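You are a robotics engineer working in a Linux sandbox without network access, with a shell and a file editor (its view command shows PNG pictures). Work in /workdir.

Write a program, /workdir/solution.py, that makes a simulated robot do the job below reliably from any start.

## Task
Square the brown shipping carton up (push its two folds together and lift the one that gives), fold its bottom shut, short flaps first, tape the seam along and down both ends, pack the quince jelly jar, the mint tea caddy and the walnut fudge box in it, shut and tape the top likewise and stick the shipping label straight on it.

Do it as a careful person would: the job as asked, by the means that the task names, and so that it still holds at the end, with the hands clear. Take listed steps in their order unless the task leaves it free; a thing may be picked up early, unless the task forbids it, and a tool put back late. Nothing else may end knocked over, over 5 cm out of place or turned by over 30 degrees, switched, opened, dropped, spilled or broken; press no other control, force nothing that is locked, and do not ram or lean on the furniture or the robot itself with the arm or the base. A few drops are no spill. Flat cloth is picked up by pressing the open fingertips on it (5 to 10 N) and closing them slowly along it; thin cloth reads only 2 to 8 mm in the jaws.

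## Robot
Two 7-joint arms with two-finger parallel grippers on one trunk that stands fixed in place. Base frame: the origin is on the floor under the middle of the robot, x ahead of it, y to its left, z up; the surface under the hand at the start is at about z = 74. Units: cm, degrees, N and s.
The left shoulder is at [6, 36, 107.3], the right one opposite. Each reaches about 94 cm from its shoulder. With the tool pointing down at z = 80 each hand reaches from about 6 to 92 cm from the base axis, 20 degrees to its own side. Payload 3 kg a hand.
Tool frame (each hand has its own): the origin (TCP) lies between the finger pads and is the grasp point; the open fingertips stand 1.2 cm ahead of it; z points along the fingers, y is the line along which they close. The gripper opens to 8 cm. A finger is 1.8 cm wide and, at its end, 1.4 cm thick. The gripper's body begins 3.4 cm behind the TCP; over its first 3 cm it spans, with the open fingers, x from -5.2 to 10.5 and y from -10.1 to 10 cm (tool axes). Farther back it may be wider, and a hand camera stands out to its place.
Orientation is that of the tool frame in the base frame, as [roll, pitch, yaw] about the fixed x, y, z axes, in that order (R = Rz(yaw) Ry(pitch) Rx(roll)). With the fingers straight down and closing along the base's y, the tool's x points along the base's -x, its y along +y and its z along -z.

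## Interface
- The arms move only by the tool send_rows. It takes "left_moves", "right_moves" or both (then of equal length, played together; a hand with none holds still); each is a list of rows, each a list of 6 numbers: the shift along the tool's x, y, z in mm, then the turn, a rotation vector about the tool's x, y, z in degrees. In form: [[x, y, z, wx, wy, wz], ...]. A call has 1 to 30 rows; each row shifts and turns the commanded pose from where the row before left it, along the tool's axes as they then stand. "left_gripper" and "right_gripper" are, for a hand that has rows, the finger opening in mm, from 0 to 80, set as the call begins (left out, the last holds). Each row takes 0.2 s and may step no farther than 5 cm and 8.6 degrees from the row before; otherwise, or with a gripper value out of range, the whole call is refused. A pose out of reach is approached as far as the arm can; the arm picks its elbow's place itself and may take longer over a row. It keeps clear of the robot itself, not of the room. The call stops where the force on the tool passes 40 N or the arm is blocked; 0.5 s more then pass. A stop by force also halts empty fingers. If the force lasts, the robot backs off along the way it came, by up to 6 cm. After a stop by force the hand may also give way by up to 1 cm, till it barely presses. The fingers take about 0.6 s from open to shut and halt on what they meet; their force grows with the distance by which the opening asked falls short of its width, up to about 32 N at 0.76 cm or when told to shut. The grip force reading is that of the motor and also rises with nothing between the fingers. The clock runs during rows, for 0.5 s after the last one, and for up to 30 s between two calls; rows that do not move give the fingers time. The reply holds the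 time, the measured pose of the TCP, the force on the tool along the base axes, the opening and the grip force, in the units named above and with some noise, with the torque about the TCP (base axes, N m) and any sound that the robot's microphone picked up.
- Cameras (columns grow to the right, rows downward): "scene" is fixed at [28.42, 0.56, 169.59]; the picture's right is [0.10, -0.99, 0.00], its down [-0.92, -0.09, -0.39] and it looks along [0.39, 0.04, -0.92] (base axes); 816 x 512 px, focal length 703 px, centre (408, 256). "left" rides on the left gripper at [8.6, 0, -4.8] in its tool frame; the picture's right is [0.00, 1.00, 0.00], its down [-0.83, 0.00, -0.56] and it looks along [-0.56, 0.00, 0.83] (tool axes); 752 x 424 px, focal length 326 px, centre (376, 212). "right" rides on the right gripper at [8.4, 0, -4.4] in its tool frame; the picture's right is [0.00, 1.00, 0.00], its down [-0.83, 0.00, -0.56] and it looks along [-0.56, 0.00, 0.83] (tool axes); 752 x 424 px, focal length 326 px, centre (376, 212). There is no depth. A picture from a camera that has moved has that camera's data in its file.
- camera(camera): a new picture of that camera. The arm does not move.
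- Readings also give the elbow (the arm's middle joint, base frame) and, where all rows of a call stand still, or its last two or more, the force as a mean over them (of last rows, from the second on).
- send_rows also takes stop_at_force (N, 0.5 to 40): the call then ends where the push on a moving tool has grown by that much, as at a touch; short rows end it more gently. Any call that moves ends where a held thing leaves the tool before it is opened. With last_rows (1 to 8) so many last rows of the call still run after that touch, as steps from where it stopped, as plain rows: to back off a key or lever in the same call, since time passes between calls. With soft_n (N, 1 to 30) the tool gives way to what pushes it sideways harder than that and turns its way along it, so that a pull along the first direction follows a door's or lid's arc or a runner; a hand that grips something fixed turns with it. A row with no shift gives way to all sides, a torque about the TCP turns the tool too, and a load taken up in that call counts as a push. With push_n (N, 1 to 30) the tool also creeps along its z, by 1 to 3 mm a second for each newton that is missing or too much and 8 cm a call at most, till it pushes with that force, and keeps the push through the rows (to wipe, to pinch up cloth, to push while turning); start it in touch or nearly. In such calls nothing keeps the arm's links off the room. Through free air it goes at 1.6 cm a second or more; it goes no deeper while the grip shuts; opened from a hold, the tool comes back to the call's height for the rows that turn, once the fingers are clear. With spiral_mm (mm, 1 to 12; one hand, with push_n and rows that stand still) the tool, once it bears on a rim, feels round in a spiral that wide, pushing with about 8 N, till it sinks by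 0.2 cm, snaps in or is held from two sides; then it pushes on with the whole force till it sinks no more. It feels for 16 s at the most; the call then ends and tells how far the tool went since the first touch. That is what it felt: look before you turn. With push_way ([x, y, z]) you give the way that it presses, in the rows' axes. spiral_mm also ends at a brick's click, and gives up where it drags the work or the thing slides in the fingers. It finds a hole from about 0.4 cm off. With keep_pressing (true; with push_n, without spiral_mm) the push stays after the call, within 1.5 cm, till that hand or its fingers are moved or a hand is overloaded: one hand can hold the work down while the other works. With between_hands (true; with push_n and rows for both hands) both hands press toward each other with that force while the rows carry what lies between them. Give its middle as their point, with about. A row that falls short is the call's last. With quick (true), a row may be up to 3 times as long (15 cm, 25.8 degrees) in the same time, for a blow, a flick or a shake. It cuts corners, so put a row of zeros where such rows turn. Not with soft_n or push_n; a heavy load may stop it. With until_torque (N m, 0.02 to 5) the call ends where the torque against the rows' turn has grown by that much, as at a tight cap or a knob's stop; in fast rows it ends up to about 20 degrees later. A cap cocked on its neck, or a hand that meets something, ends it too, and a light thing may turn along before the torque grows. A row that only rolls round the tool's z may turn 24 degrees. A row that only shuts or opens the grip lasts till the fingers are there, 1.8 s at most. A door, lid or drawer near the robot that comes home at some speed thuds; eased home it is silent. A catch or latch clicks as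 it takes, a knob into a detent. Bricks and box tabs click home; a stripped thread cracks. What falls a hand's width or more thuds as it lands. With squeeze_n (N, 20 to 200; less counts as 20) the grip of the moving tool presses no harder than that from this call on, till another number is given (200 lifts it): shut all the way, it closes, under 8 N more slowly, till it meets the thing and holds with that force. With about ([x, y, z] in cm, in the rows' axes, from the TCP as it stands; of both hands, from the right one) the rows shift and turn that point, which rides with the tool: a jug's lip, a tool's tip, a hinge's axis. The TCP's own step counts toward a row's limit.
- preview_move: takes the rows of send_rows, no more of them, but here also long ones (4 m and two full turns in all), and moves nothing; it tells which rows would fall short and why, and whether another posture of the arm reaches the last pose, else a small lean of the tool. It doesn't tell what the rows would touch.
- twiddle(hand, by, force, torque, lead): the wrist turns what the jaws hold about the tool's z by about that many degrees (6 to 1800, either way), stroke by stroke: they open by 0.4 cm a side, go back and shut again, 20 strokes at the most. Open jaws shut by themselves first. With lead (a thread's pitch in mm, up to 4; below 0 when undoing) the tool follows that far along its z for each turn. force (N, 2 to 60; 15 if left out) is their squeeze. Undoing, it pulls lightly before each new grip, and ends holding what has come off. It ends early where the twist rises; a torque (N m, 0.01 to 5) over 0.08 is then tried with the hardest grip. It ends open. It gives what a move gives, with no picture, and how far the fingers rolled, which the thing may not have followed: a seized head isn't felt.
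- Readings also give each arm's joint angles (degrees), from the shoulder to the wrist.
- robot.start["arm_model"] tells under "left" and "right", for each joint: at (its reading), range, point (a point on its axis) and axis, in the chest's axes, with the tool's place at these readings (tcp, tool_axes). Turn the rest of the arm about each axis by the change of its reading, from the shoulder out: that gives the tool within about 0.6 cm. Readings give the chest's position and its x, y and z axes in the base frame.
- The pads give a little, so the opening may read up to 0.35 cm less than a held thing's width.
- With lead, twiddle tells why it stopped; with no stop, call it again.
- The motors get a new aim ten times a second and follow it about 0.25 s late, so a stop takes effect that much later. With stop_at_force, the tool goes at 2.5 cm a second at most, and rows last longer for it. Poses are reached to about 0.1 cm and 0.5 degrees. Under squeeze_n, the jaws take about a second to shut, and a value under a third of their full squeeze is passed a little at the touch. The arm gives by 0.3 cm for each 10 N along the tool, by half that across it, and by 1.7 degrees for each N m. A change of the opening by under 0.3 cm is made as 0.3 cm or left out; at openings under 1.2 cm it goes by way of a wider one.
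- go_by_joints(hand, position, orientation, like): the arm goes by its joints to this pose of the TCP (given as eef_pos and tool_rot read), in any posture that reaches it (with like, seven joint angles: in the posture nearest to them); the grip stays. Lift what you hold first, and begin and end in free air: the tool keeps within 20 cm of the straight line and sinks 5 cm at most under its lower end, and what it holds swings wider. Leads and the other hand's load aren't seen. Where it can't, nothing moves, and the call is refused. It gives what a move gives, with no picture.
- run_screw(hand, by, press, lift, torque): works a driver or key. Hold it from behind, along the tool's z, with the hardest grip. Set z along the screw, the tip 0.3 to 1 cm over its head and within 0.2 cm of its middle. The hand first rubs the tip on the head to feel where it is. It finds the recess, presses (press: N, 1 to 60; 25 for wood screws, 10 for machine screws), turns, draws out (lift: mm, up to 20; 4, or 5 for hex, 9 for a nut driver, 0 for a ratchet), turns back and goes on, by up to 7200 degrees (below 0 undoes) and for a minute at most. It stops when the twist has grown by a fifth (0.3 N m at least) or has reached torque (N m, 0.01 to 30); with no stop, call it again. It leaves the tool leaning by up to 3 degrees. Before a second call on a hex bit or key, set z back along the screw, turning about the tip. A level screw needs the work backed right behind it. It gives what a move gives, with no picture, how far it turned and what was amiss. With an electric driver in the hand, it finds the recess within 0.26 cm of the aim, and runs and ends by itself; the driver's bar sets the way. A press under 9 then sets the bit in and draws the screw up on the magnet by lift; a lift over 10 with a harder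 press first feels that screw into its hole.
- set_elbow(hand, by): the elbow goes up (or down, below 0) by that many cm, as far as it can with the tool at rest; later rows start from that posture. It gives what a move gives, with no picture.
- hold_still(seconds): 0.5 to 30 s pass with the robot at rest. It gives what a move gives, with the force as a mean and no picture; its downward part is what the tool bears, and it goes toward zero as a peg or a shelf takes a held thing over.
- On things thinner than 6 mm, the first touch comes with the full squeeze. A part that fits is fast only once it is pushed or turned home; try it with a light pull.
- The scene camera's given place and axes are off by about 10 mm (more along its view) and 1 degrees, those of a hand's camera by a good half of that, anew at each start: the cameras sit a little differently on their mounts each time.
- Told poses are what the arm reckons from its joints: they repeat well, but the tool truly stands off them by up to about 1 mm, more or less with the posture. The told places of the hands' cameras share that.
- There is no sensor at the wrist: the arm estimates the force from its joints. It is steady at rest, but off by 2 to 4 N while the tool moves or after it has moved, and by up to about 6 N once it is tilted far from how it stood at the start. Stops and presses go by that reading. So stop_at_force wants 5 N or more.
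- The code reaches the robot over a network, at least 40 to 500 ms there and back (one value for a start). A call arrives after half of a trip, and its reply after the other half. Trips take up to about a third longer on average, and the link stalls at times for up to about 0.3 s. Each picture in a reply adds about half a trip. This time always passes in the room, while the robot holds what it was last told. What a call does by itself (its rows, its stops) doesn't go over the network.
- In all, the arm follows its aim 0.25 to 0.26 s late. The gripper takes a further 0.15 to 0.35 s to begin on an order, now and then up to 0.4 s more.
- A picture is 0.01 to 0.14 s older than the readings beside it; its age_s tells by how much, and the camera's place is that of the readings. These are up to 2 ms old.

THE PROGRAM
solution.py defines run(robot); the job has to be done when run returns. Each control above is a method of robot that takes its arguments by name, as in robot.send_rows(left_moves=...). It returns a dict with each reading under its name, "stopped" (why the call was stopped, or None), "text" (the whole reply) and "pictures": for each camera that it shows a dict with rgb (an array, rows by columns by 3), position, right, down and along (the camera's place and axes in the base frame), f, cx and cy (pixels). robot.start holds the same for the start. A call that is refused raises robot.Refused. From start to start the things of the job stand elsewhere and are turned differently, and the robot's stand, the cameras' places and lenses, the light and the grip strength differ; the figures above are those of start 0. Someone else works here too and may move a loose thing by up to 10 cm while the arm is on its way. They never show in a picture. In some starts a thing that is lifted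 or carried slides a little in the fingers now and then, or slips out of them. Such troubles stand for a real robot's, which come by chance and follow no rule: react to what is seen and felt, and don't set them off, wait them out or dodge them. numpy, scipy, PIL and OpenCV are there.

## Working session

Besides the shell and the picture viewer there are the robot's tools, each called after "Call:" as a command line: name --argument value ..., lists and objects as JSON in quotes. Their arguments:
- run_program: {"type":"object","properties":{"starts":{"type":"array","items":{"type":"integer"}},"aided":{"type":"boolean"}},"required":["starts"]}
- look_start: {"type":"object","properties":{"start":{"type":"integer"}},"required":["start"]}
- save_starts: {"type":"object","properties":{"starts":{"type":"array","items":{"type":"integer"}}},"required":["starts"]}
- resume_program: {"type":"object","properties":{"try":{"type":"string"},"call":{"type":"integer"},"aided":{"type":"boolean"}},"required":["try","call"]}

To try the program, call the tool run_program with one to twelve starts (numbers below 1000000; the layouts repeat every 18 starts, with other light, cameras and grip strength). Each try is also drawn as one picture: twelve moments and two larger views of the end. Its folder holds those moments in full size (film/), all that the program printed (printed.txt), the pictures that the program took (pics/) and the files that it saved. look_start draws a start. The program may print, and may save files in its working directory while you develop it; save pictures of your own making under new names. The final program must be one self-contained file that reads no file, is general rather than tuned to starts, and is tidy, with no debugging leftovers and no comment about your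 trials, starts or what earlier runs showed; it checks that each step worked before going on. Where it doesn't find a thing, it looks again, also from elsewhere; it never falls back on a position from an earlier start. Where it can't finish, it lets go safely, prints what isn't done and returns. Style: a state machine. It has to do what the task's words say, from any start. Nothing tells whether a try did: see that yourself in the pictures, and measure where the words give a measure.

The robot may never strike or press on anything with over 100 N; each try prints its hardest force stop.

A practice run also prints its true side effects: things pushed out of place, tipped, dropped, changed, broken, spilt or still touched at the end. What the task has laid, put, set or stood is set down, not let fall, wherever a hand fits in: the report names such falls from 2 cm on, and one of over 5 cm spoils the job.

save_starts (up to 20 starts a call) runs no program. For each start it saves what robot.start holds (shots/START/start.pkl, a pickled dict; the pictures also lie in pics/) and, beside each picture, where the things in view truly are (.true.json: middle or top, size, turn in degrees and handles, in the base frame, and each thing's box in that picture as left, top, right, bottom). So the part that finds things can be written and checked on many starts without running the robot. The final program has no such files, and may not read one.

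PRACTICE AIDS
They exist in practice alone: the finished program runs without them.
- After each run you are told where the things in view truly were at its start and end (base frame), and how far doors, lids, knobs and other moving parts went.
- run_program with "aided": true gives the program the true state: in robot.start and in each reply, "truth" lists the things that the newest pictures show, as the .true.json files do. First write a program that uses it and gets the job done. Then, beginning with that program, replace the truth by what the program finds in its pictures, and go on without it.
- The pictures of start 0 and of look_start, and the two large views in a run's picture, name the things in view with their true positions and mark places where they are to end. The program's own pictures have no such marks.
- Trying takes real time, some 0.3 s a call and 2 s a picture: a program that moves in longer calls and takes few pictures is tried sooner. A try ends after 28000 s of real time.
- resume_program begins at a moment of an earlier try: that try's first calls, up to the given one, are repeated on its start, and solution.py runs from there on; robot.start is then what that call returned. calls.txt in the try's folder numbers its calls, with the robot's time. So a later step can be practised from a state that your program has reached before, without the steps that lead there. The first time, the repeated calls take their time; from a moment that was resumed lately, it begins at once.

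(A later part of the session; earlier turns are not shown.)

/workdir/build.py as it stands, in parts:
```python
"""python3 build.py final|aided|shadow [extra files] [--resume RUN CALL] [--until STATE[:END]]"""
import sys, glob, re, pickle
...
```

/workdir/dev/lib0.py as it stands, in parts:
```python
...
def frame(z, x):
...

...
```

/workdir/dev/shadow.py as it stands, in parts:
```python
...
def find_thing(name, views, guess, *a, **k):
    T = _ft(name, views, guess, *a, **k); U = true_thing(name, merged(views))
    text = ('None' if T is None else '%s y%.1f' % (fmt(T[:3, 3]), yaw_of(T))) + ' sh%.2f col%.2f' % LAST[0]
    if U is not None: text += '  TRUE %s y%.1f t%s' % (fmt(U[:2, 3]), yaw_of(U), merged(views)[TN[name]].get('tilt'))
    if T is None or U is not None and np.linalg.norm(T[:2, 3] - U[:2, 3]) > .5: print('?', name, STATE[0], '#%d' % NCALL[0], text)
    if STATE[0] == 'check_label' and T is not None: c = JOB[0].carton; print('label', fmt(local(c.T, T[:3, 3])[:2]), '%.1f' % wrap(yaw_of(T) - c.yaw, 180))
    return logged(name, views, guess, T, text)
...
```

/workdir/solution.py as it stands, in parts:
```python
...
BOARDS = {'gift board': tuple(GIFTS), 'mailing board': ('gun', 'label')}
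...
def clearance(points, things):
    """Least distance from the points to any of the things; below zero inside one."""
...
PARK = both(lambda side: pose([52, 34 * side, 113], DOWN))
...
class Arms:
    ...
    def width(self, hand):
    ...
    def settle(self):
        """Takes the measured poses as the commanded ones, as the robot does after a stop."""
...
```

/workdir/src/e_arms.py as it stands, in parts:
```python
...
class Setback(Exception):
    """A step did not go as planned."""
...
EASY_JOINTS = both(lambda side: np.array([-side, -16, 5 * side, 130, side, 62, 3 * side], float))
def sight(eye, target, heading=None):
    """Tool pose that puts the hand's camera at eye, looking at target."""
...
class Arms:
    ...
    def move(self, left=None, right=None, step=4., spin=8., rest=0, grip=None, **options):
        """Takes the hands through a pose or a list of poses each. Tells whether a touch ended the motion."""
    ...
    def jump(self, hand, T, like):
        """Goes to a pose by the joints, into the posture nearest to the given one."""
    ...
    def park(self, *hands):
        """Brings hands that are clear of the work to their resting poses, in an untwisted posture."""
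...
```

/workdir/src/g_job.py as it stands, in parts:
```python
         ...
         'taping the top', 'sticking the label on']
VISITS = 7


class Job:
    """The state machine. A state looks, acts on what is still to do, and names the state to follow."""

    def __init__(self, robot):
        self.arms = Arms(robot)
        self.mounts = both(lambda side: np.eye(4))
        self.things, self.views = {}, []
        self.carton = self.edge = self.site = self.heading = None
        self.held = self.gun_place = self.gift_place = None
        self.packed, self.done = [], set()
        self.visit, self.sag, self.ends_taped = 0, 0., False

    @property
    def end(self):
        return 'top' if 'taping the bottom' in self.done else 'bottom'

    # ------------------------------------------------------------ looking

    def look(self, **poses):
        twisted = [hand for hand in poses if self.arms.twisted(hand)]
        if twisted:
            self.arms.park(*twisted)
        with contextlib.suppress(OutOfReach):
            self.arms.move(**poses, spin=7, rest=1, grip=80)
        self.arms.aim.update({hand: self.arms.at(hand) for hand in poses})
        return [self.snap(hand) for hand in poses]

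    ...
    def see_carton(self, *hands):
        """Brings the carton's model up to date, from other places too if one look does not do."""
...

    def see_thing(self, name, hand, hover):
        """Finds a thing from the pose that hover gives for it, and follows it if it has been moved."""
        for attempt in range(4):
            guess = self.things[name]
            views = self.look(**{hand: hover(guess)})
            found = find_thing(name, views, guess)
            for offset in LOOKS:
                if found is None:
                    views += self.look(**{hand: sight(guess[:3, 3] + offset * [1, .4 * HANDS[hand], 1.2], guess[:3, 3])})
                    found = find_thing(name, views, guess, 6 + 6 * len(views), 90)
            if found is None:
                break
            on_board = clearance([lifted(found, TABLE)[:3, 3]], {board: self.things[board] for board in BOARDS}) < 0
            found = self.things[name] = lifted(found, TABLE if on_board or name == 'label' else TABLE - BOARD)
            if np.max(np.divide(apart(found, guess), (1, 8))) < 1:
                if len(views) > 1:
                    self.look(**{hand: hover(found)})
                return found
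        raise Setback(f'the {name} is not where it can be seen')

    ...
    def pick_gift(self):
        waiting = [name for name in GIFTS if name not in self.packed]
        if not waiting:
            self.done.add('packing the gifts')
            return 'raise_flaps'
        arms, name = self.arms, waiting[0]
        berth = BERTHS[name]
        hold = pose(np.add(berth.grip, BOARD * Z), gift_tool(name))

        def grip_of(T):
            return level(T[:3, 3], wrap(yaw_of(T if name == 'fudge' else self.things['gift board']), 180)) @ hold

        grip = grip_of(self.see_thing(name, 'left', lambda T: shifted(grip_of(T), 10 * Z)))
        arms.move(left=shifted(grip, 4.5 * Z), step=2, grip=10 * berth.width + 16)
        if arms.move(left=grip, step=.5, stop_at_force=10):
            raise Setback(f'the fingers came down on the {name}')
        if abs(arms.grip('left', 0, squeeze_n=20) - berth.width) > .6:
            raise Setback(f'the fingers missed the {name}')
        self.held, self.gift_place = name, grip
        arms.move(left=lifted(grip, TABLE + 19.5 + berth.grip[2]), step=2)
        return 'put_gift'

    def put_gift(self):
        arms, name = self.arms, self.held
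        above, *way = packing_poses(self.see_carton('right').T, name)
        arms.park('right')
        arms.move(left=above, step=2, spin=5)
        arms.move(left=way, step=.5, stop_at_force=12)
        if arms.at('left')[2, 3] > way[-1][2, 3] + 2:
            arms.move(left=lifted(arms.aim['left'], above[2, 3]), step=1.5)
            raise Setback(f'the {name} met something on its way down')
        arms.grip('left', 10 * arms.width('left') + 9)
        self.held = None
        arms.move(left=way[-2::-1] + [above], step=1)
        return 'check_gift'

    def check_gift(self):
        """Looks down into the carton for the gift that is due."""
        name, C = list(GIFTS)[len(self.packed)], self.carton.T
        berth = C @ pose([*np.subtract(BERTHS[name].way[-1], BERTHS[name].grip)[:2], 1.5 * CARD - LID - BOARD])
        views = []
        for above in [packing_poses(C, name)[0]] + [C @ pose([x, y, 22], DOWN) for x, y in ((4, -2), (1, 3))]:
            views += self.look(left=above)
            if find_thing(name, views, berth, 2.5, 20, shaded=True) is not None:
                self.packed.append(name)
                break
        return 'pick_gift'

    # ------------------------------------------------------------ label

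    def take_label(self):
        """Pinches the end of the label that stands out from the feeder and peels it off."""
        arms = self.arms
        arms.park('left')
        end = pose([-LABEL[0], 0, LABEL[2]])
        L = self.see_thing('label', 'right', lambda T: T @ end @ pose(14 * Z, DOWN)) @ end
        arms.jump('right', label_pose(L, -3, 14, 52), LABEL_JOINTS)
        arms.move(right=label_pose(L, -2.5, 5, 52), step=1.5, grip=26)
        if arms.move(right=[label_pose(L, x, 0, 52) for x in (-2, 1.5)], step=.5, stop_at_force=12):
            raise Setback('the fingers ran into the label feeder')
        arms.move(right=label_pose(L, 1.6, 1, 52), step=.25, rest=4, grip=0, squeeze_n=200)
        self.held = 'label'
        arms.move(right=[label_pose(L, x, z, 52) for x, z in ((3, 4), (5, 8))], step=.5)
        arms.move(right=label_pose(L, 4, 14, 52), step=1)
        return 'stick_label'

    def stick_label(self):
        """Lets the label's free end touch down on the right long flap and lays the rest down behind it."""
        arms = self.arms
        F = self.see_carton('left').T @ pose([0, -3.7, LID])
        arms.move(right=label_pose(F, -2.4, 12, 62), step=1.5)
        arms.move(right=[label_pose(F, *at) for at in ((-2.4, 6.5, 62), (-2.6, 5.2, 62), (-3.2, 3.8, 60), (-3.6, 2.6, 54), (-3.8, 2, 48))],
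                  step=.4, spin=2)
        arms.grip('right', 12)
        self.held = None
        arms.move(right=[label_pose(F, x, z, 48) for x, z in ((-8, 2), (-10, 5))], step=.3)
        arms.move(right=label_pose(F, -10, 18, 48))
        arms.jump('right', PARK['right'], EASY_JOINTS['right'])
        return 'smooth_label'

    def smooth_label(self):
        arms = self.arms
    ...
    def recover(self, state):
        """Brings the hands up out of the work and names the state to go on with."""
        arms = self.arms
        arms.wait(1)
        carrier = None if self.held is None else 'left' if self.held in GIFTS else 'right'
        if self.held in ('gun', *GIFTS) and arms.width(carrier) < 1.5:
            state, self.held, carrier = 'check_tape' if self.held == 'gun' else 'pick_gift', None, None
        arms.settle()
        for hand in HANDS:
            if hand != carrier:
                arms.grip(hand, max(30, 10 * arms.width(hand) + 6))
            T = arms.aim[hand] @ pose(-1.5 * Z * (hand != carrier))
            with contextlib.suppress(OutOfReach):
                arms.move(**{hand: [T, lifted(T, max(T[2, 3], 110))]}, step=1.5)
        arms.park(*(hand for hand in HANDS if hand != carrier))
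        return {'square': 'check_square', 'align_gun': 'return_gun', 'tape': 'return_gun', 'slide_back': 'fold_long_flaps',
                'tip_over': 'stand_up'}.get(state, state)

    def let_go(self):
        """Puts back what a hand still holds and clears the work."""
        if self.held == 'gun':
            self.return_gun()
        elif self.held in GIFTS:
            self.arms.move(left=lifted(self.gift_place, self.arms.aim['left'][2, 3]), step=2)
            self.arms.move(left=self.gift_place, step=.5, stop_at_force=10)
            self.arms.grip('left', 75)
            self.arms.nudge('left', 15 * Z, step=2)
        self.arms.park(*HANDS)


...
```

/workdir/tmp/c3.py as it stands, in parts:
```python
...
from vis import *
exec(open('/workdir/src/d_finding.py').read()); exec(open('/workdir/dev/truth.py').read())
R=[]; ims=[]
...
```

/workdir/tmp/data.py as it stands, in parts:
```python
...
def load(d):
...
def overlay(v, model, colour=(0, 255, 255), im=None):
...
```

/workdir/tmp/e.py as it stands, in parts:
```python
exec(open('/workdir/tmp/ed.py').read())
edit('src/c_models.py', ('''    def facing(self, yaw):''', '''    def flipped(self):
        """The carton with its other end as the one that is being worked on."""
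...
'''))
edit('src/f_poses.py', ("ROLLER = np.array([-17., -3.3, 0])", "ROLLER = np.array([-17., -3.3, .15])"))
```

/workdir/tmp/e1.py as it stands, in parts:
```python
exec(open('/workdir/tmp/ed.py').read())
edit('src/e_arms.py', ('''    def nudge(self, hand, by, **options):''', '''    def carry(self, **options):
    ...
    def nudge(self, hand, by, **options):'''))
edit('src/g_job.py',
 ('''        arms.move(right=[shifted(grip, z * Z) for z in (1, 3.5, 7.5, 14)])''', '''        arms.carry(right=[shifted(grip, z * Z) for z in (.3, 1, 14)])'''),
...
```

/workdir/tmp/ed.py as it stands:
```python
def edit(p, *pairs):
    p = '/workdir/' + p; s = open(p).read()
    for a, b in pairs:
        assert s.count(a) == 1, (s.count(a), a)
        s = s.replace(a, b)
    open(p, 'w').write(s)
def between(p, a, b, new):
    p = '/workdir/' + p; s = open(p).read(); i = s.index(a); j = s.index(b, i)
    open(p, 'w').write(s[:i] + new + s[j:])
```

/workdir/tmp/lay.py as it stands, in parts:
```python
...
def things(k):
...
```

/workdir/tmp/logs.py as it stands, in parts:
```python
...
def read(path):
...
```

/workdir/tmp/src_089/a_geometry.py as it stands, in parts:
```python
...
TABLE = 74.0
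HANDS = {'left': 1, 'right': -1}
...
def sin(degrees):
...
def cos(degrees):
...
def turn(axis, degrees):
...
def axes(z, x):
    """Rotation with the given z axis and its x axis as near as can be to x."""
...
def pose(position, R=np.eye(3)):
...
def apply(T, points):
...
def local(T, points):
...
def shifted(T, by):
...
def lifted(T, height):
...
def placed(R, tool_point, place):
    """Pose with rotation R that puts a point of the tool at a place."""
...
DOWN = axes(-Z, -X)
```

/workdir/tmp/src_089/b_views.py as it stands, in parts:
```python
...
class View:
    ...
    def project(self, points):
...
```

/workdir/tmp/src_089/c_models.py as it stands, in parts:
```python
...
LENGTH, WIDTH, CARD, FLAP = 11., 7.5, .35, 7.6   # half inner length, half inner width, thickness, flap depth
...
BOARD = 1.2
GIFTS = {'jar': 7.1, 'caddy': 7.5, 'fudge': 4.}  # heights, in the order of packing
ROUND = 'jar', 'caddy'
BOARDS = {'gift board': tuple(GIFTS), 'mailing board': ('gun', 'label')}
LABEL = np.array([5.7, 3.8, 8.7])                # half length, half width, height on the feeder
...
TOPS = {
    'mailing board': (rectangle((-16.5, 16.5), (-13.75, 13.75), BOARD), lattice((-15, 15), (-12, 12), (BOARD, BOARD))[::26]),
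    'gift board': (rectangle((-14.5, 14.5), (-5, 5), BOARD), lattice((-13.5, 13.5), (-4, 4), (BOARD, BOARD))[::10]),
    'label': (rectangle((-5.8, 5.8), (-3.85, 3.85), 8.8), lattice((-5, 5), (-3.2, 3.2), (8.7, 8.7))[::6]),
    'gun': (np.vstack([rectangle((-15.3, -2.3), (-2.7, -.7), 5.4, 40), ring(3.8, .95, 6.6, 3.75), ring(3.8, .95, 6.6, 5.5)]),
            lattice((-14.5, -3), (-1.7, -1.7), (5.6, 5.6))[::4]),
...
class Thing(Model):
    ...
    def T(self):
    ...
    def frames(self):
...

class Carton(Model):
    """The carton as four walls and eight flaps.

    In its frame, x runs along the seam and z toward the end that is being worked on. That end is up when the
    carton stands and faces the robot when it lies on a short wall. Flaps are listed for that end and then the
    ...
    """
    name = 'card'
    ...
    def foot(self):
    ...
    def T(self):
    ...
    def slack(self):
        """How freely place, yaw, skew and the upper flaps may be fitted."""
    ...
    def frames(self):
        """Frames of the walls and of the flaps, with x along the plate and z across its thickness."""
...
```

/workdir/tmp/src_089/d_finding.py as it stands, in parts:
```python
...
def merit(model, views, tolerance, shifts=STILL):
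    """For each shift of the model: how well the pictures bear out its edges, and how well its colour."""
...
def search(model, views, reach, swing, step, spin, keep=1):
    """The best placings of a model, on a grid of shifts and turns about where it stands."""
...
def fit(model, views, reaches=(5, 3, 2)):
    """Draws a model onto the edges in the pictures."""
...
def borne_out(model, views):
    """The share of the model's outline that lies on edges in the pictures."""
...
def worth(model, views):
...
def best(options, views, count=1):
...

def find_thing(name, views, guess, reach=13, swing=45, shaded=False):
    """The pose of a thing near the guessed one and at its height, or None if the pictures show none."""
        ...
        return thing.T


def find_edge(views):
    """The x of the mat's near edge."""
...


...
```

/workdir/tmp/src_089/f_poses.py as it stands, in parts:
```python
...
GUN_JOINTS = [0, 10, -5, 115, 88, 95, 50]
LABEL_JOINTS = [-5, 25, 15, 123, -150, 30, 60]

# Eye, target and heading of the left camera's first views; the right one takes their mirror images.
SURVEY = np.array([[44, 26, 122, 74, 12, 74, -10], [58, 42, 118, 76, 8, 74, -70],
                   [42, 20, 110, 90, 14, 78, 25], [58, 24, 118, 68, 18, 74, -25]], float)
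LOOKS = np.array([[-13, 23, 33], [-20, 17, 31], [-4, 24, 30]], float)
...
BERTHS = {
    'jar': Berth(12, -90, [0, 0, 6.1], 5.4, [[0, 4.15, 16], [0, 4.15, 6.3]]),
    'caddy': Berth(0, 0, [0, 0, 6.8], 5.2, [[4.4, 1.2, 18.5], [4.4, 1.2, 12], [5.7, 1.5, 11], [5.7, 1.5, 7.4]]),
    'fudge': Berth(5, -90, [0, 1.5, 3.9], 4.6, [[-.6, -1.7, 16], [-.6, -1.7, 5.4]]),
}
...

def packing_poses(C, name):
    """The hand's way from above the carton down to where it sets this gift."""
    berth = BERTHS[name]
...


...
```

View /workdir/tmp/m.png

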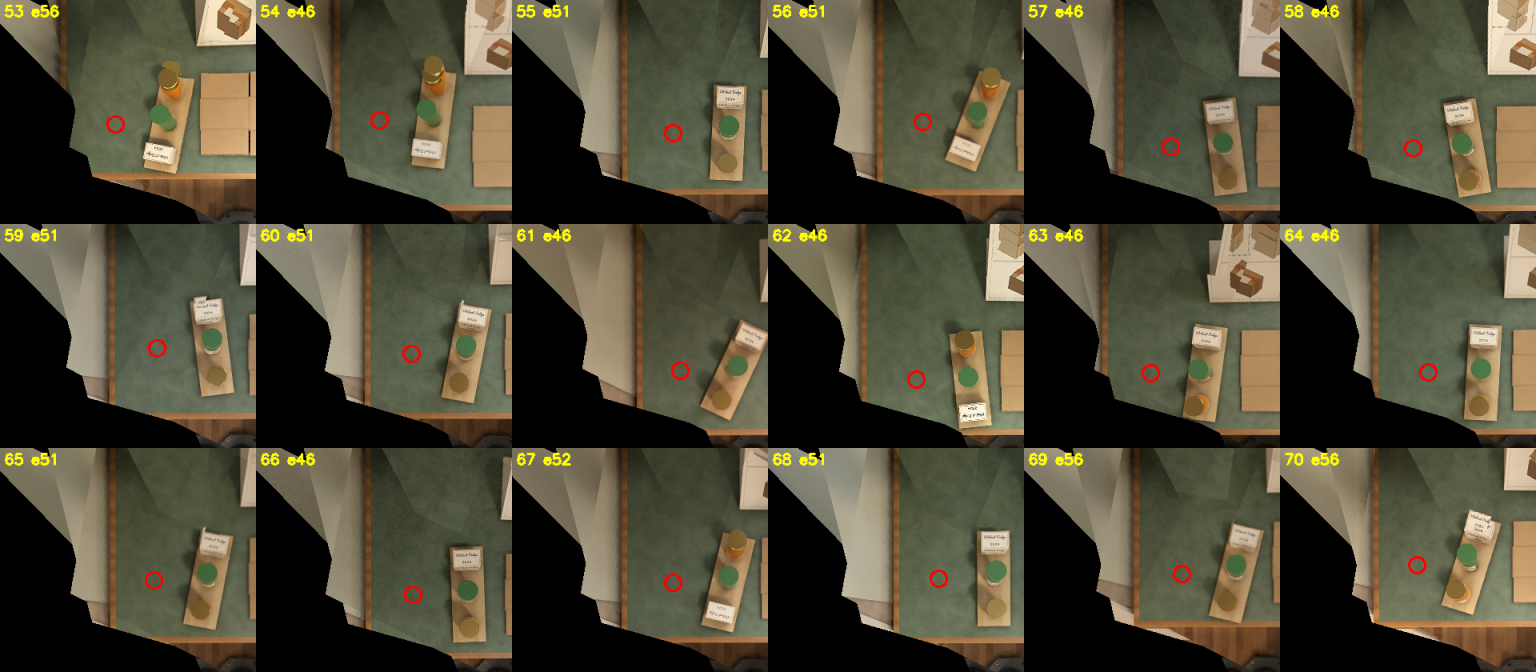

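```bash
cd /workdir; cat > tmp/e2.py <<'EOF'
exec(open('/workdir/tmp/ed.py').read())
edit('src/c_models.py',
('''ROUND = 'jar', 'caddy'
''', '''ROUND, RADIUS = ('jar', 'caddy'), 2.65
AXIS = (BOARD + RADIUS) * Z                      # the middle of a round gift that lies on its side
'''),
('''class Carton(Model):''', '''class Toppled(Thing):
    """A round gift on its side, with its lid toward the x of its frame."""
    BANDS = {'jar': 2.9, 'caddy': 1.7}   # where it has the colour of its top, however it has rolled

    def __init__(self, name, T):
        super().__init__(name, T)
        self.slack[2] = 10

    @staticmethod
    def hoop(x, angles):
        """Points and tangents round the gift, at angles from its upper side."""
        return np.array([[x, RADIUS * sin(a), AXIS[2] + RADIUS * cos(a), 0, cos(a), -sin(a)] for a in angles])

    def faces(self, frames):
        return apply(frames[0], self.hoop(self.BANDS[self.name], range(-40, 41, 10))[:, :3])

    def edges(self, frames, eye, depth=1):
        x, y, z = local(frames[0], eye) - AXIS
        facing, half = math.degrees(math.atan2(y, z)), GIFTS[self.name] / 2
        sides = [[at, *point[1:3], *X] for point in self.hoop(0, (facing - 85, facing + 85)) for at in np.linspace(.7 - half, half - .7, 12)]
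        ends = [self.hoop(end * half, facing + 180 * (end * x > half) + np.linspace(-65, 65, 10)) for end in (1, -1)]
        outline = np.vstack([sides, *ends])
        return np.zeros(len(outline), int), outline[:, :3], outline[:, 3:]


class Carton(Model):'''))
between('src/d_finding.py', 'def find_thing(', 'def find_edge(', '''def find_thing(name, views, guess, reach=13, swing=45, shaded=False, kind=Thing):
    """The pose of a thing near the guessed one and at its height, or None if the pictures show none."""
    thing, radius = kind(name, guess), np.linalg.norm(TOPS[name][0][:, :2], axis=1).max()
    spin, turns = min(15, 75 / radius), thing.slack[2] > 0
    rough = search(thing, views, reach, swing * turns, min(1.3, radius / 3), spin, keep=5)
    finer = [search(option, views, 1.3, spin * turns, .3, spin / 3)[0] for option in rough]
    thing, = best([fit(option, views) for option in best(finer, views, 4)], views)
    if borne_out(thing, views) > .6 and (shaded or merit(thing, views, 2)[1][0] > -.15):
        return thing.T


def find_lost_gift(name, views, around, reach):
    """A gift that has fallen, as it stands or lies, or None."""
    kinds = (Thing, Toppled) if name in ROUND else (Thing,)
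    found = {kind: find_thing(name, views, lifted(around, TABLE - BOARD / 2), reach, 180, kind=kind) for kind in kinds}
    return max((kind(name, T) for kind, T in found.items() if T is not None), key=lambda gift: worth(gift, views), default=None)


''')
edit('src/f_poses.py',
('''LABEL_JOINTS = [-5, 25, 15, 123, -150, 30, 60]
''', '''LABEL_JOINTS = [-5, 25, 15, 123, -150, 30, 60]
TOPPLED_GRIP = pose(AXIS + 1.2 * X, turn(Y, 22) @ axes(-Z, X))
RIGHTING_JOINTS = [5, 25, 0, 115, 150, 40, 20]
'''),
('''def packing_poses(''', '''def righting_pose(board, name):
    """The hand as it stands a toppled gift on the mat, beside the gift board."""
    return placed(turn(Y, -90), AXIS, [*board[:2, 3] + [4, 17.5], TABLE + GIFTS[name] / 2]) @ TOPPLED_GRIP


def packing_poses('''))
edit('src/g_job.py',
('''    # ------------------------------------------------------------ looking
''', '''    @property
    def due(self):
        """The gift to be packed next."""
        return next((name for name in GIFTS if name not in self.packed), None)

    # ------------------------------------------------------------ looking
'''),
('''    def see_thing(self, name, hand, hover):''', '''    def look_round(self, hand, T):
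        """Yields views of a place from one side after another."""
        for offset in LOOKS:
            yield from self.look(**{hand: sight(T[:3, 3] + offset * [1, .4 * HANDS[hand], 1.2], T[:3, 3])})

    def see_thing(self, name, hand, hover, kind=Thing):'''),
('''            found = find_thing(name, views, guess)
            for offset in LOOKS:
                if found is None:
                    views += self.look(**{hand: sight(guess[:3, 3] + offset * [1, .4 * HANDS[hand], 1.2], guess[:3, 3])})
                    found = find_thing(name, views, guess, 6 + 6 * len(views), 90)
            if found is None:
''', '''            found = find_thing(name, views, guess, kind=kind)
            for view in self.look_round(hand, guess) if found is None else ():
                views.append(view)
                found = find_thing(name, views, guess, 6 + 6 * len(views), 90, kind=kind)
                if found is not None:
                    break
            if found is None:
'''),
('''        waiting = [name for name in GIFTS if name not in self.packed]
        if not waiting:
            self.done.add('packing the gifts')
            return 'raise_flaps'
        arms, name = self.arms, waiting[0]
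''', '''        arms, name = self.arms, self.due
        if name is None:
            self.done.add('packing the gifts')
            return 'raise_flaps'
'''),
('''        if abs(arms.grip('left', 0, squeeze_n=20) - berth.width) > .6:
            raise Setback(f'the fingers missed the {name}')
        self.held, self.gift_place = name, grip
        arms.move(left=lifted(grip, TABLE + 19.5 + berth.grip[2]), step=2)
        return 'put_gift'
''', '''        arms.move(left=lifted(grip, TABLE + 19.5 + berth.grip[2]), step=2)
        return 'put_gift'
'''),
('''        arms.move(left=shifted(grip, 4.5 * Z), step=2, grip=10 * berth.width + 16)
        if arms.move(left=grip, step=.5, stop_at_force=10):
            raise Setback(f'the fingers came down on the {name}')
''', '''        self.grasp_gift(grip)
'''),
('''    def put_gift(self):''', '''    def grasp_gift(self, grip):
        arms, name = self.arms, self.due
        arms.move(left=shifted(grip, 4.5 * Z), step=2, grip=10 * BERTHS[name].width + 16)
        if arms.move(left=grip, step=.5, stop_at_force=10):
            raise Setback(f'the fingers came down on the {name}')
        if abs(arms.grip('left', 0, squeeze_n=20) - BERTHS[name].width) > .8:
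            raise Setback(f'the fingers missed the {name}')
        self.held, self.gift_place = name, grip

    def put_gift(self):'''),
('''        name, C = list(GIFTS)[len(self.packed)], self.carton.T
''', '''        name, C = self.due, self.carton.T
'''),
('''                self.packed.append(name)
                break
        return 'pick_gift'
''', '''                self.packed.append(name)
                return 'pick_gift'
        return 'seek_gift'

    def seek_gift(self):
        """Looks for a gift that got away, first in the carton and then beside it."""
        name, C, board = self.due, self.see_carton().T, self.things['gift board']
        self.arms.park('right')
        views = [view for y in (-4, 4) for view in self.look(left=C @ pose([-2, y, 24], DOWN))]
        gift = find_lost_gift(name, views, C, 9)
        if gift is None:
            gift = find_lost_gift(name, list(self.look_round('left', board)), board, 30)
        if gift is None:
            raise Setback(f'the {name} is not where it can be seen')
        if (abs(local(C, gift.T[:3, 3])[:2]) < (LENGTH, WIDTH)).all():
            self.packed.append(name)
            return 'pick_gift'
        self.things[name] = gift.T
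        return 'right_gift' if isinstance(gift, Toppled) else 'pick_gift'

    def right_gift(self):
        """Takes a toppled gift by its sides, the wrist leaning toward its lid, and stands it on its foot."""
        arms, name = self.arms, self.due
        grip = self.see_thing(name, 'left', lambda T: pose(T[:3, 3] + [-4, 0, 24], DOWN), Toppled) @ TOPPLED_GRIP
        goal = righting_pose(self.things['gift board'], name)
        arms.jump('left', lifted(grip, 100), EASY_JOINTS['left'])
        self.grasp_gift(grip)
        arms.move(left=lifted(grip, 100), step=2)
        arms.jump('left', lifted(goal, 100), RIGHTING_JOINTS)
        arms.move(left=shifted(goal, 3 * Z), step=2)
        arms.move(left=shifted(goal, -.4 * Z), step=.3, stop_at_force=8)
        arms.grip('left', 80)
        self.held, self.things[name] = None, pose([*goal[:2, 3], TABLE - BOARD])
        arms.move(left=[goal @ pose(-5 * Z), lifted(goal @ pose(-5 * Z), 100)], step=1.5)
        arms.park('left')
        return 'pick_gift'
'''),
("""'check_tape' if self.held == 'gun' else 'pick_gift', None, None""", """'check_tape' if self.held == 'gun' else 'seek_gift', None, None"""),
("""                'tip_over': 'stand_up'}""", """                'tip_over': 'stand_up', 'pick_gift': 'seek_gift', 'right_gift': 'seek_gift'}"""))
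EOF
python3 tmp/e2.py; cat > tmp/t4.py <<'EOF'
exec(open('/workdir/tmp/data.py').read())
L = load('086_start1007'); st = L['saves'][226][1]
V = [view(L, i) for i in (43, 44, 45)]; t0 = time.time()
g = find_lost_gift('caddy', V, st['things']['gift board'], 30); print(time.time() - t0, type(g), g and (g.place, g.yaw, borne_out(g, V), merit(g, V, 2)))
for n in ('jar', 'fudge'):
    h = find_lost_gift(n, V, st['things']['gift board'], 30); print(n, type(h), h and (h.place, h.yaw, borne_out(h, V), merit(h, V, 2)))
ims = []
for v in V + [view(L, 42)]:
    u = np.int32(v.project(g.T[:3, 3] + AXIS)); im = cv2.copyMakeBorder(overlay(v, g), 90, 90, 90, 90, 0)[u[1]:u[1] + 180, u[0]:u[0] + 180]; ims.append(cv2.resize(im, None, fx=2, fy=2))
cv2.imwrite('/workdir/tmp/m.png', np.hstack(ims)[..., ::-1])
EOF
OMP_NUM_THREADS=1 python3 tmp/t4.py
```

```text
1.340318202972412 <class '__main__.Toppled'> (array([79.58055493, 51.02610411]), -92.85370492180249, np.float64(0.7878787878787878), (array([0.6156207], dtype=float32), array([0.77259259]), 132))
jar <class 'NoneType'> None
fudge <class '__main__.Thing'> (array([61.93138867, 38.73065843]), -11.066251850696062, np.float64(0.9603174603174603), (array([0.60397047], dtype=float32), array([0.94083333]), 126))
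```

View /workdir/tmp/m.png

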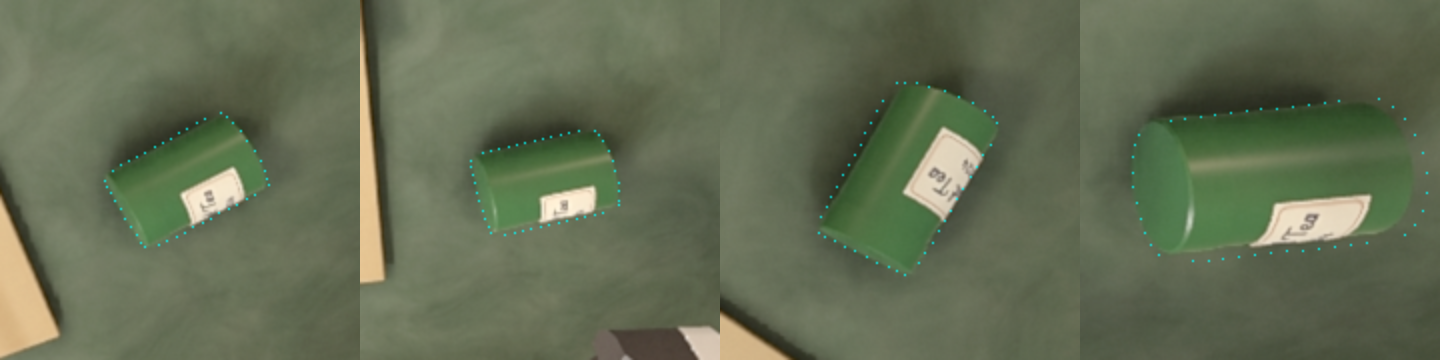

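```bash
cd /workdir; cat > tmp/e3.py <<'EOF'
exec(open('/workdir/tmp/ed.py').read())
edit('src/g_job.py',
('''VISITS = 7
''', '''VISITS = 7

# Where a state is taken up after a setback, if not at its own beginning: with a thing in the hand, and without.
RESUME_HOLDING = {'take_gun': 'return_gun', 'align_gun': 'return_gun', 'tape': 'return_gun', 'pick_gift': 'put_gift',
                  'pick_toppled_gift': 'stand_gift_up', 'take_label': 'stick_label'}
RESUME_EMPTY = {'square': 'check_square', 'slide_back': 'fold_long_flaps', 'tip_over': 'stand_up', 'stick_label': 'smooth_label',
                **dict.fromkeys(('align_gun', 'tape', 'return_gun'), 'check_tape'),
                **dict.fromkeys(('pick_gift', 'put_gift', 'pick_toppled_gift', 'stand_gift_up'), 'seek_gift')}
'''),
('''    def see_thing(self, name, hand, hover, kind=Thing):''', '''    def locate(self, name, T):
        """Notes where a thing is, at the height of what it rests on."""
        on_board = clearance([lifted(T, TABLE)[:3, 3]], {board: self.things[board] for board in BOARDS}) < 0
        self.things[name] = lifted(T, TABLE if on_board or name == 'label' else TABLE - BOARD)
        return self.things[name]

    def see_thing(self, name, hand, hover, kind=Thing):'''),
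('''            on_board = clearance([lifted(found, TABLE)[:3, 3]], {board: self.things[board] for board in BOARDS}) < 0
            found = self.things[name] = lifted(found, TABLE if on_board or name == 'label' else TABLE - BOARD)
''', '''            found = self.locate(name, found)
'''),
('''        self.things[name] = gift.T
        return 'right_gift' if isinstance(gift, Toppled) else 'pick_gift'
''', '''        self.locate(name, gift.T)
        return 'pick_toppled_gift' if isinstance(gift, Toppled) else 'pick_gift'
'''))
between('src/g_job.py', '    def right_gift(self):', '    # ------------------------------------------------------------ label', '''    def pick_toppled_gift(self):
        """Takes a toppled gift by its sides, with the wrist leaning toward its lid."""
        grip = self.see_thing(self.due, 'left', lambda T: pose(T[:3, 3] + [-2, 0, 22], DOWN), Toppled) @ TOPPLED_GRIP
        self.arms.jump('left', lifted(grip, 100), EASY_JOINTS['left'])
        self.grasp_gift(grip)
        self.arms.move(left=lifted(grip, 100), step=2)
        return 'stand_gift_up'

    def stand_gift_up(self):
        arms, goal = self.arms, righting_pose(self.things['gift board'], self.held)
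        arms.jump('left', lifted(goal, 100), RIGHTING_JOINTS)
        arms.move(left=shifted(goal, 3 * Z), step=2)
        arms.move(left=shifted(goal, -.4 * Z), step=.3, stop_at_force=8)
        arms.grip('left', 80)
        self.locate(self.held, pose(goal[:3, 3]))
        self.held, back = None, goal @ pose(-5 * Z)
        arms.move(left=[back, lifted(back, 105)], step=1.5)
        arms.jump('left', PARK['left'], EASY_JOINTS['left'])
        return 'pick_gift'

''')
between('src/g_job.py', "        carrier = None if self.held is None", "        arms.settle()\n        for hand in HANDS:\n            if hand != carrier", '''        carrier = 'left' if self.held in GIFTS else 'right'
        if self.held is None or self.held != 'label' and arms.width(carrier) < 1.5:
            self.held = carrier = None
''')
between('src/g_job.py', "        return {'square': 'check_square', 'align_gun'", "\n    def let_go", '''        return (RESUME_HOLDING if self.held else RESUME_EMPTY).get(state, state)
''')
edit('build.py', ('''set(re.findall(r"(?:return|else|state = |: )\\s*'([a-z_]+)'", s))''', '''set(re.findall(r"'([a-z_]+)'", s)) - {'due', 'end'}'''))
edit('dev/shadow.py', ("text = ('None' if T is None", "text = k.get('kind', Thing).__name__[:3] + ' ' + ('None' if T is None"))
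EOF
python3 tmp/e3.py; python3 build.py shadow --until raise_flaps --resume 086_start1007 226; grep -n "^STATES_DEV" solution.py
```

```text
shadow 1816 lines
1648:STATES_DEV = ['align_gun', 'check_gift', 'check_label', 'check_square', 'check_tape', 'fold_long_flaps', 'fold_short_flaps', 'lay_out', 'pick_gift', 'pick_toppled_gift', 'put_gift', 'raise_flaps', 'recover', 'return_gun', 'seek_gift', 'slide_back', 'smooth_label', 'spread_flaps', 'square', 'stand_gift_up', 'stand_up', 'stick_label', 'survey', 'take_gun', 'take_label', 'tape', 'tip_over']
```

Call:
resume_program --try "086_start1007" --call 226 --aided true

```text
start 1007: the program ran to its end; ended at 762 s after 76 calls; force stops 0; side effects: pc fudge broken; picture: runs/090_start1007/film.png
truly, at the start (base frame, cm): brown shipping carton middle [74.2, 16.5, 74.2], turned -90.0 degrees; quince jelly jar middle [80.4, 35.1, 78.7], turned 79.0 degrees; brown shipping carton inside top [69.7, 16.5, 81.8], turned -90.0 degrees; mint tea caddy middle [71.1, 37.0, 78.9], turned 79.0 degrees; walnut fudge box middle [61.8, 38.8, 77.2], turned 79.0 degrees; shipping label middle [81.3, -18.5, 82.7], turned -92.0 degrees; brown shipping carton right bottom flap middle [65.7, -2.0, 74.4], turned to -0.0 degrees (shut 90.0, open 0.0); red tape gun middle [72.3, -30.5, 78.1], turned -2.0 degrees; mailing board middle [74.0, -25.4, 74.6], turned -92.0 degrees; label feeder middle [83.9, -18.6, 78.9], turned -92.0 degrees; brown shipping carton back bottom flap middle [65.3, 1.5, 75.1], turned to 0.0 degrees (shut 90.0, open 0.0); brown shipping carton right wall middle [74.2, -2.0, 74.4], turned to 2.0 degrees (shut 90.0, open 0.0); brown shipping carton back wall middle [74.2, 1.5,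 75.1], turned to 178.0 degrees (shut 90.0, open 0.0); brown shipping carton back top flap middle [83.1, 1.5, 75.1], turned to 0.0 degrees (shut 90.0, open 0.0); brown shipping carton front bottom flap middle [65.3, 16.5, 74.2], turned to 0.0 degrees (shut 90.0, open 0.0); gift board middle [71.1, 37.0, 74.6], turned 79.0 degrees
truly, at the end (base frame, cm): brown shipping carton middle [70.9, 16.4, 79.2], turned -20.0 degrees; quince jelly jar middle [69.9, 12.8, 77.9], turned 70.0 degrees; brown shipping carton inside top [68.3, 9.2, 74.8], turned -20.0 degrees; mint tea caddy middle [74.4, 8.5, 78.5], turned -141.0 degrees; walnut fudge box middle [66.8, 6.2, 76.4], turned 70.0 degrees; shipping label middle [81.3, -18.5, 82.7], turned -92.0 degrees; brown shipping carton left top flap middle [58.0, 12.8, 87.7], turned to -1.5 degrees (shut 90.0, open 0.0); brown shipping carton front top flap middle [72.1, 19.8, 85.6], turned to -70.3 degrees (shut 90.0, open 0.0); brown shipping carton left wall middle [58.1, 12.8, 79.2], turned to 87.4 degrees (shut 90.0, open 0.0); red tape gun middle [72.1, -30.6, 78.1], turned -3.0 degrees; gift board middle [71.1, 37.0, 74.6], turned 79.0 degrees; brown shipping carton back top flap middle [65.1, -1.7, 85.4], turned to -72.9 degrees (shut 90.0, open 0.0)
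truly, parts that move: brown shipping carton right bottom flap turns from 90 (shut) to 0 (open) degrees: -0 at the start, -0 to 154.7 on the way, 89.9 at the end; brown shipping carton back bottom flap turns from 90 (shut) to 0 (open) degrees: 0 at the start, -1.5 to 90.4 on the way, 90.2 at the end; brown shipping carton right wall turns from 90 (shut) to 0 (open) degrees: 2 at the start, 2 to 135 on the way, 87.4 at the end; brown shipping carton back wall turns from 90 (shut) to 0 (open) degrees: 178 at the start, 45 to 178 on the way, 92.6 at the end; brown shipping carton back top flap turns from 90 (shut) to 0 (open) degrees: 0 at the start, -121.6 to 1.9 on the way, -72.9 at the end; brown shipping carton front bottom flap turns from 90 (shut) to 0 (open) degrees: 0 at the start, -2 to 90.3 on the way, 90.1 at the end; brown shipping carton left bottom flap turns from 90 (shut) to 0 (open) degrees: 0 at the start, -0.9 to 146.1 on the way, 89.9 at the end; brown shipping carton left wall turns from 90 (shut) to 0 (open) degrees: 2 at the start, 2 to 135 on the way, 87.4 at the end
? caddy pick_gift #229 Thi None sh0.28 col0.67  TRUE 79.9,51.1 y84.0 t89
? caddy pick_gift #231 Thi None sh0.17 col0.61  TRUE 79.9,51.1 y84.0 t89
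? caddy pick_gift #233 Thi None sh0.18 col0.71  TRUE 79.9,51.1 y84.0 t89
? caddy pick_gift #235 Thi None sh0.14 col0.58  TRUE 79.9,51.1 y84.0 t89
! pick_gift #235 the caddy is not where it can be seen
? caddy seek_gift #249 Thi None sh0.86 col-0.99  TRUE 79.9,51.1 y84.0 t89
? caddy seek_gift #249 Top None sh0.42 col0.00  TRUE 79.9,51.1 y84.0 t89
? caddy seek_gift #255 Thi None sh0.14 col0.60  TRUE 79.9,51.1 y84.0 t89
Not done: shutting the top, taping the top, sticking the label on. Last trouble: the caddy is not where it can be seen.
```

```bash
cd /workdir; sed -n '/== pick_toppled_gift/,$p' runs/090_start1007/trace.txt | cut -c1-190; ls runs/090_start1007; grep -il "broken" runs/*/printed.txt runs/*/calls.txt 2>/dev/null | head
```

```text
== pick_toppled_gift 0 after call 255
 #256 641s look:1009  L 77.5,51.0,94.7 F0,-2,-0 w8.02/0 q1,41,-18,78,13,62,-18 e38 
   > caddy Top 79.8,51.1,72.8 y-98.6 sh0.70 col0.99  TRUE 79.9,51.1 y84.0 t89
 #258 644s pick_toppled_gift:1523 JUMP L 79.6,50.0,100.0 F-1,-2,-1 w8.02/0 q24,45,-43,78,9,59,70 e30 
 #259 647s grasp_gift:1471  L 79.6,50.0,81.2 F1,-2,2 w6.80/0 q20,60,-36,80,13,43,72 e30 
 #260 650s grasp_gift:1472  L 79.5,50.0,76.6 F-0,-3,1 w6.80/0 q18,65,-34,77,14,40,73 e31 
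 #261 652s grasp_gift:1474  L 79.5,49.9,76.6 F-0,-3,1 w5.02/21 q18,65,-34,77,14,40,73 e31 
 #262 655s pick_toppled_gift:1525  L 79.5,50.0,100.0 F-1,-3,-2 w5.02/21 q24,45,-43,78,9,59,69 e30 
== stand_gift_up 0 after call 262
 #263 659s stand_gift_up:1530 JUMP L 75.1,54.5,100.0 F2,-0,-2 w5.02/21 q-2,23,-14,108,140,25,37 e39 
 #264 662s stand_gift_up:1531  L 75.2,54.5,82.0 F1,-0,0 w5.02/21 q-5,43,-13,105,154,40,23 e40 
 #265 665s stand_gift_up:1532  L 75.3,54.5,79.0 F-0,-1,1 w4.94/19 q-5,47,-12,103,156,42,22 e40 STOP stopped in row 12 (left hand): the force on the tool changed by as much as was asked; the 
 #266 667s stand_gift_up:1533  L 75.2,54.5,79.0 F-1,-1,0 w8.02/0 q-5,47,-12,103,156,42,22 e40 
 #267 672s stand_gift_up:1536  L 70.4,54.5,104.9 F0,0,-2 w8.02/0 q-5,12,-11,117,135,22,38 e39 
 #268 676s stand_gift_up:1537 JUMP L 52.0,34.0,113.0 F0,-3,0 w8.02/0 q-0,-17,2,128,1,69,2 e36 
== pick_gift 1 after call 268
 #269 679s look:1009  L 75.2,54.4,90.8 F0,-2,1 w8.02/0 q-12,40,-4,85,3,56,-28 e42 
   > caddy Thi 75.2,54.6,72.8 y0.0 sh0.94 col0.99  TRUE 75.2,54.5 y138.0 t0
 #271 681s grasp_gift:1471  L 75.2,54.5,85.3 F-2,-2,1 w6.80/0 q-12,44,-4,86,3,50,-28 e42 
 #272 683s grasp_gift:1472  L 75.2,54.5,80.8 F0,-2,1 w6.80/0 q-12,49,-3,85,4,46,-28 e43 
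 #273 686s grasp_gift:1474  L 75.2,54.5,80.8 F-0,-2,1 w5.09/21 q-12,49,-3,85,4,46,-28 e43 
 #274 689s pick_gift:1466  L 75.1,54.5,100.3 F-0,-2,-1 w5.09/21 q-12,33,-4,81,2,66,-27 e42 
== put_gift 0 after call 274
 #275 691s look:1009  R 59.9,-6.2,109.0 F-1,-2,-1 w8.02/0 q16,10,13,105,-0,63,-31 e-31 
   > carton ST 68.5,9.0 y-19.8 s92 -0,-69,2,-70/90,90,90,90 sh0.81 t0  TRUE ST 68.6,9.0 y-19.8 s93 0,-70,0,-73/90,90,90,90
 #277 694s put_gift:1481  R 52.0,-34.1,113.0 F-1,1,-1 w8.02/0 q1,-17,1,128,1,69,2 e-36 
 #278 700s put_gift:1482  L 73.0,8.7,100.3 F0,-1,-1 w5.09/21 q18,35,6,78,-4,67,5 e28 
 #279 706s put_gift:1483  L 73.3,8.6,85.7 F-2,-3,0 w5.09/21 q18,46,6,82,-5,52,5 e26 
 #280 709s put_gift:1483  L 74.3,8.5,81.6 F-2,-1,6 w5.09/20 q18,52,5,78,-6,50,5 e26 
 #281 712s put_gift:1487  L 74.3,8.5,81.6 F-1,-2,2 w6.00/0 q18,52,5,78,-6,50,5 e26 
 #282 717s put_gift:1489  L 72.9,8.6,100.2 F-1,-1,-2 w6.00/0 q18,35,6,78,-4,66,4 e28 
== check_gift 0 after call 282
 #283 718s look:1009  L 72.9,8.6,100.2 F-1,-2,-2 w8.02/0 q18,35,6,78,-4,66,4 e28 
   > caddy Thi 74.5,8.6,73.3 y-19.8 sh0.97 col0.95  TRUE 74.4,8.5 y129.0 t0
== pick_gift 0 after call 284
 #285 722s look:1009  L 62.1,40.4,89.2 F-0,-2,0 w8.02/0 q-13,17,9,125,-13,37,-95 e39 
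   > fudge Thi 61.8,38.8,74.0 y-11.1 sh1.00 col0.90  TRUE 61.8,38.8 y-11.0 t0
 #287 724s grasp_gift:1471  L 62.1,40.4,83.7 F0,-2,1 w6.19/0 q-12,24,8,125,-16,31,-92 e39 
 #288 726s grasp_gift:1472  L 62.1,40.4,79.1 F-0,-2,1 w6.19/0 q-11,30,6,124,-18,26,-90 e39 
 #289 728s grasp_gift:1474  L 62.1,40.4,79.2 F-1,-2,4 w3.91/18 q-11,30,6,124,-18,26,-90 e39 
 #290 731s pick_gift:1466  L 62.1,40.4,97.3 F-1,-3,-2 w3.91/18 q-14,9,11,123,-9,48,-98 e38 
== put_gift 0 after call 290
 #291 734s look:1009  R 59.9,-6.3,108.8 F-1,-1,-1 w8.02/0 q16,9,13,105,-0,63,-31 e-31 
   > carton ST 68.5,9.0 y-19.8 s93 -0,-69,2,-70/90,90,90,90 sh0.77 t0  TRUE ST 68.6,9.1 y-19.8 s93 0,-70,0,-73/90,90,90,90
 #293 737s put_gift:1481  R 51.9,-34.0,113.0 F-1,-0,-1 w8.02/0 q1,-18,1,129,1,68,2 e-36 
 #294 741s put_gift:1482  L 67.5,7.6,97.3 F-1,-1,0 w3.91/18 q9,30,20,93,-17,61,-74 e30 
 #295 748s put_gift:1483  L 67.5,7.7,82.7 F-0,-2,-0 w3.91/19 q11,42,16,95,-22,46,-70 e28 
 #296 750s put_gift:1483  L 67.4,7.8,79.2 F1,-2,-1 w3.91/18 q12,46,15,94,-24,44,-69 e28 
 #297 752s put_gift:1487  L 67.4,7.8,79.3 F-1,-2,1 w4.79/0 q12,46,15,94,-24,44,-69 e28 
 #298 757s put_gift:1489  L 67.5,7.6,97.2 F0,-2,-1 w4.79/0 q9,30,20,93,-17,61,-74 e30 
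== check_gift 0 after call 298
 #299 758s look:1009  L 67.5,7.6,97.2 F-0,-2,-0 w8.02/0 q9,30,20,93,-17,61,-74 e30 
   > fudge Thi 66.8,6.4,73.3 y-19.7 sh0.90 col0.96  TRUE 66.8,6.2 y-20.0 t0
== pick_gift 0 after call 300
 #301 762s let_go:1624  L 52.0,34.1,112.9 F1,-2,-0 w8.02/0 q-6,-18,7,129,2,68,0 e35 R 52.0,-34.0,113.0 F-2,-1,-0 w8.02/0 q1,-17,1,128,0,69,2 e-36 
calls.txt
film
film.png
log.pkl
pics
printed.txt
solution.py
trace.txt
```

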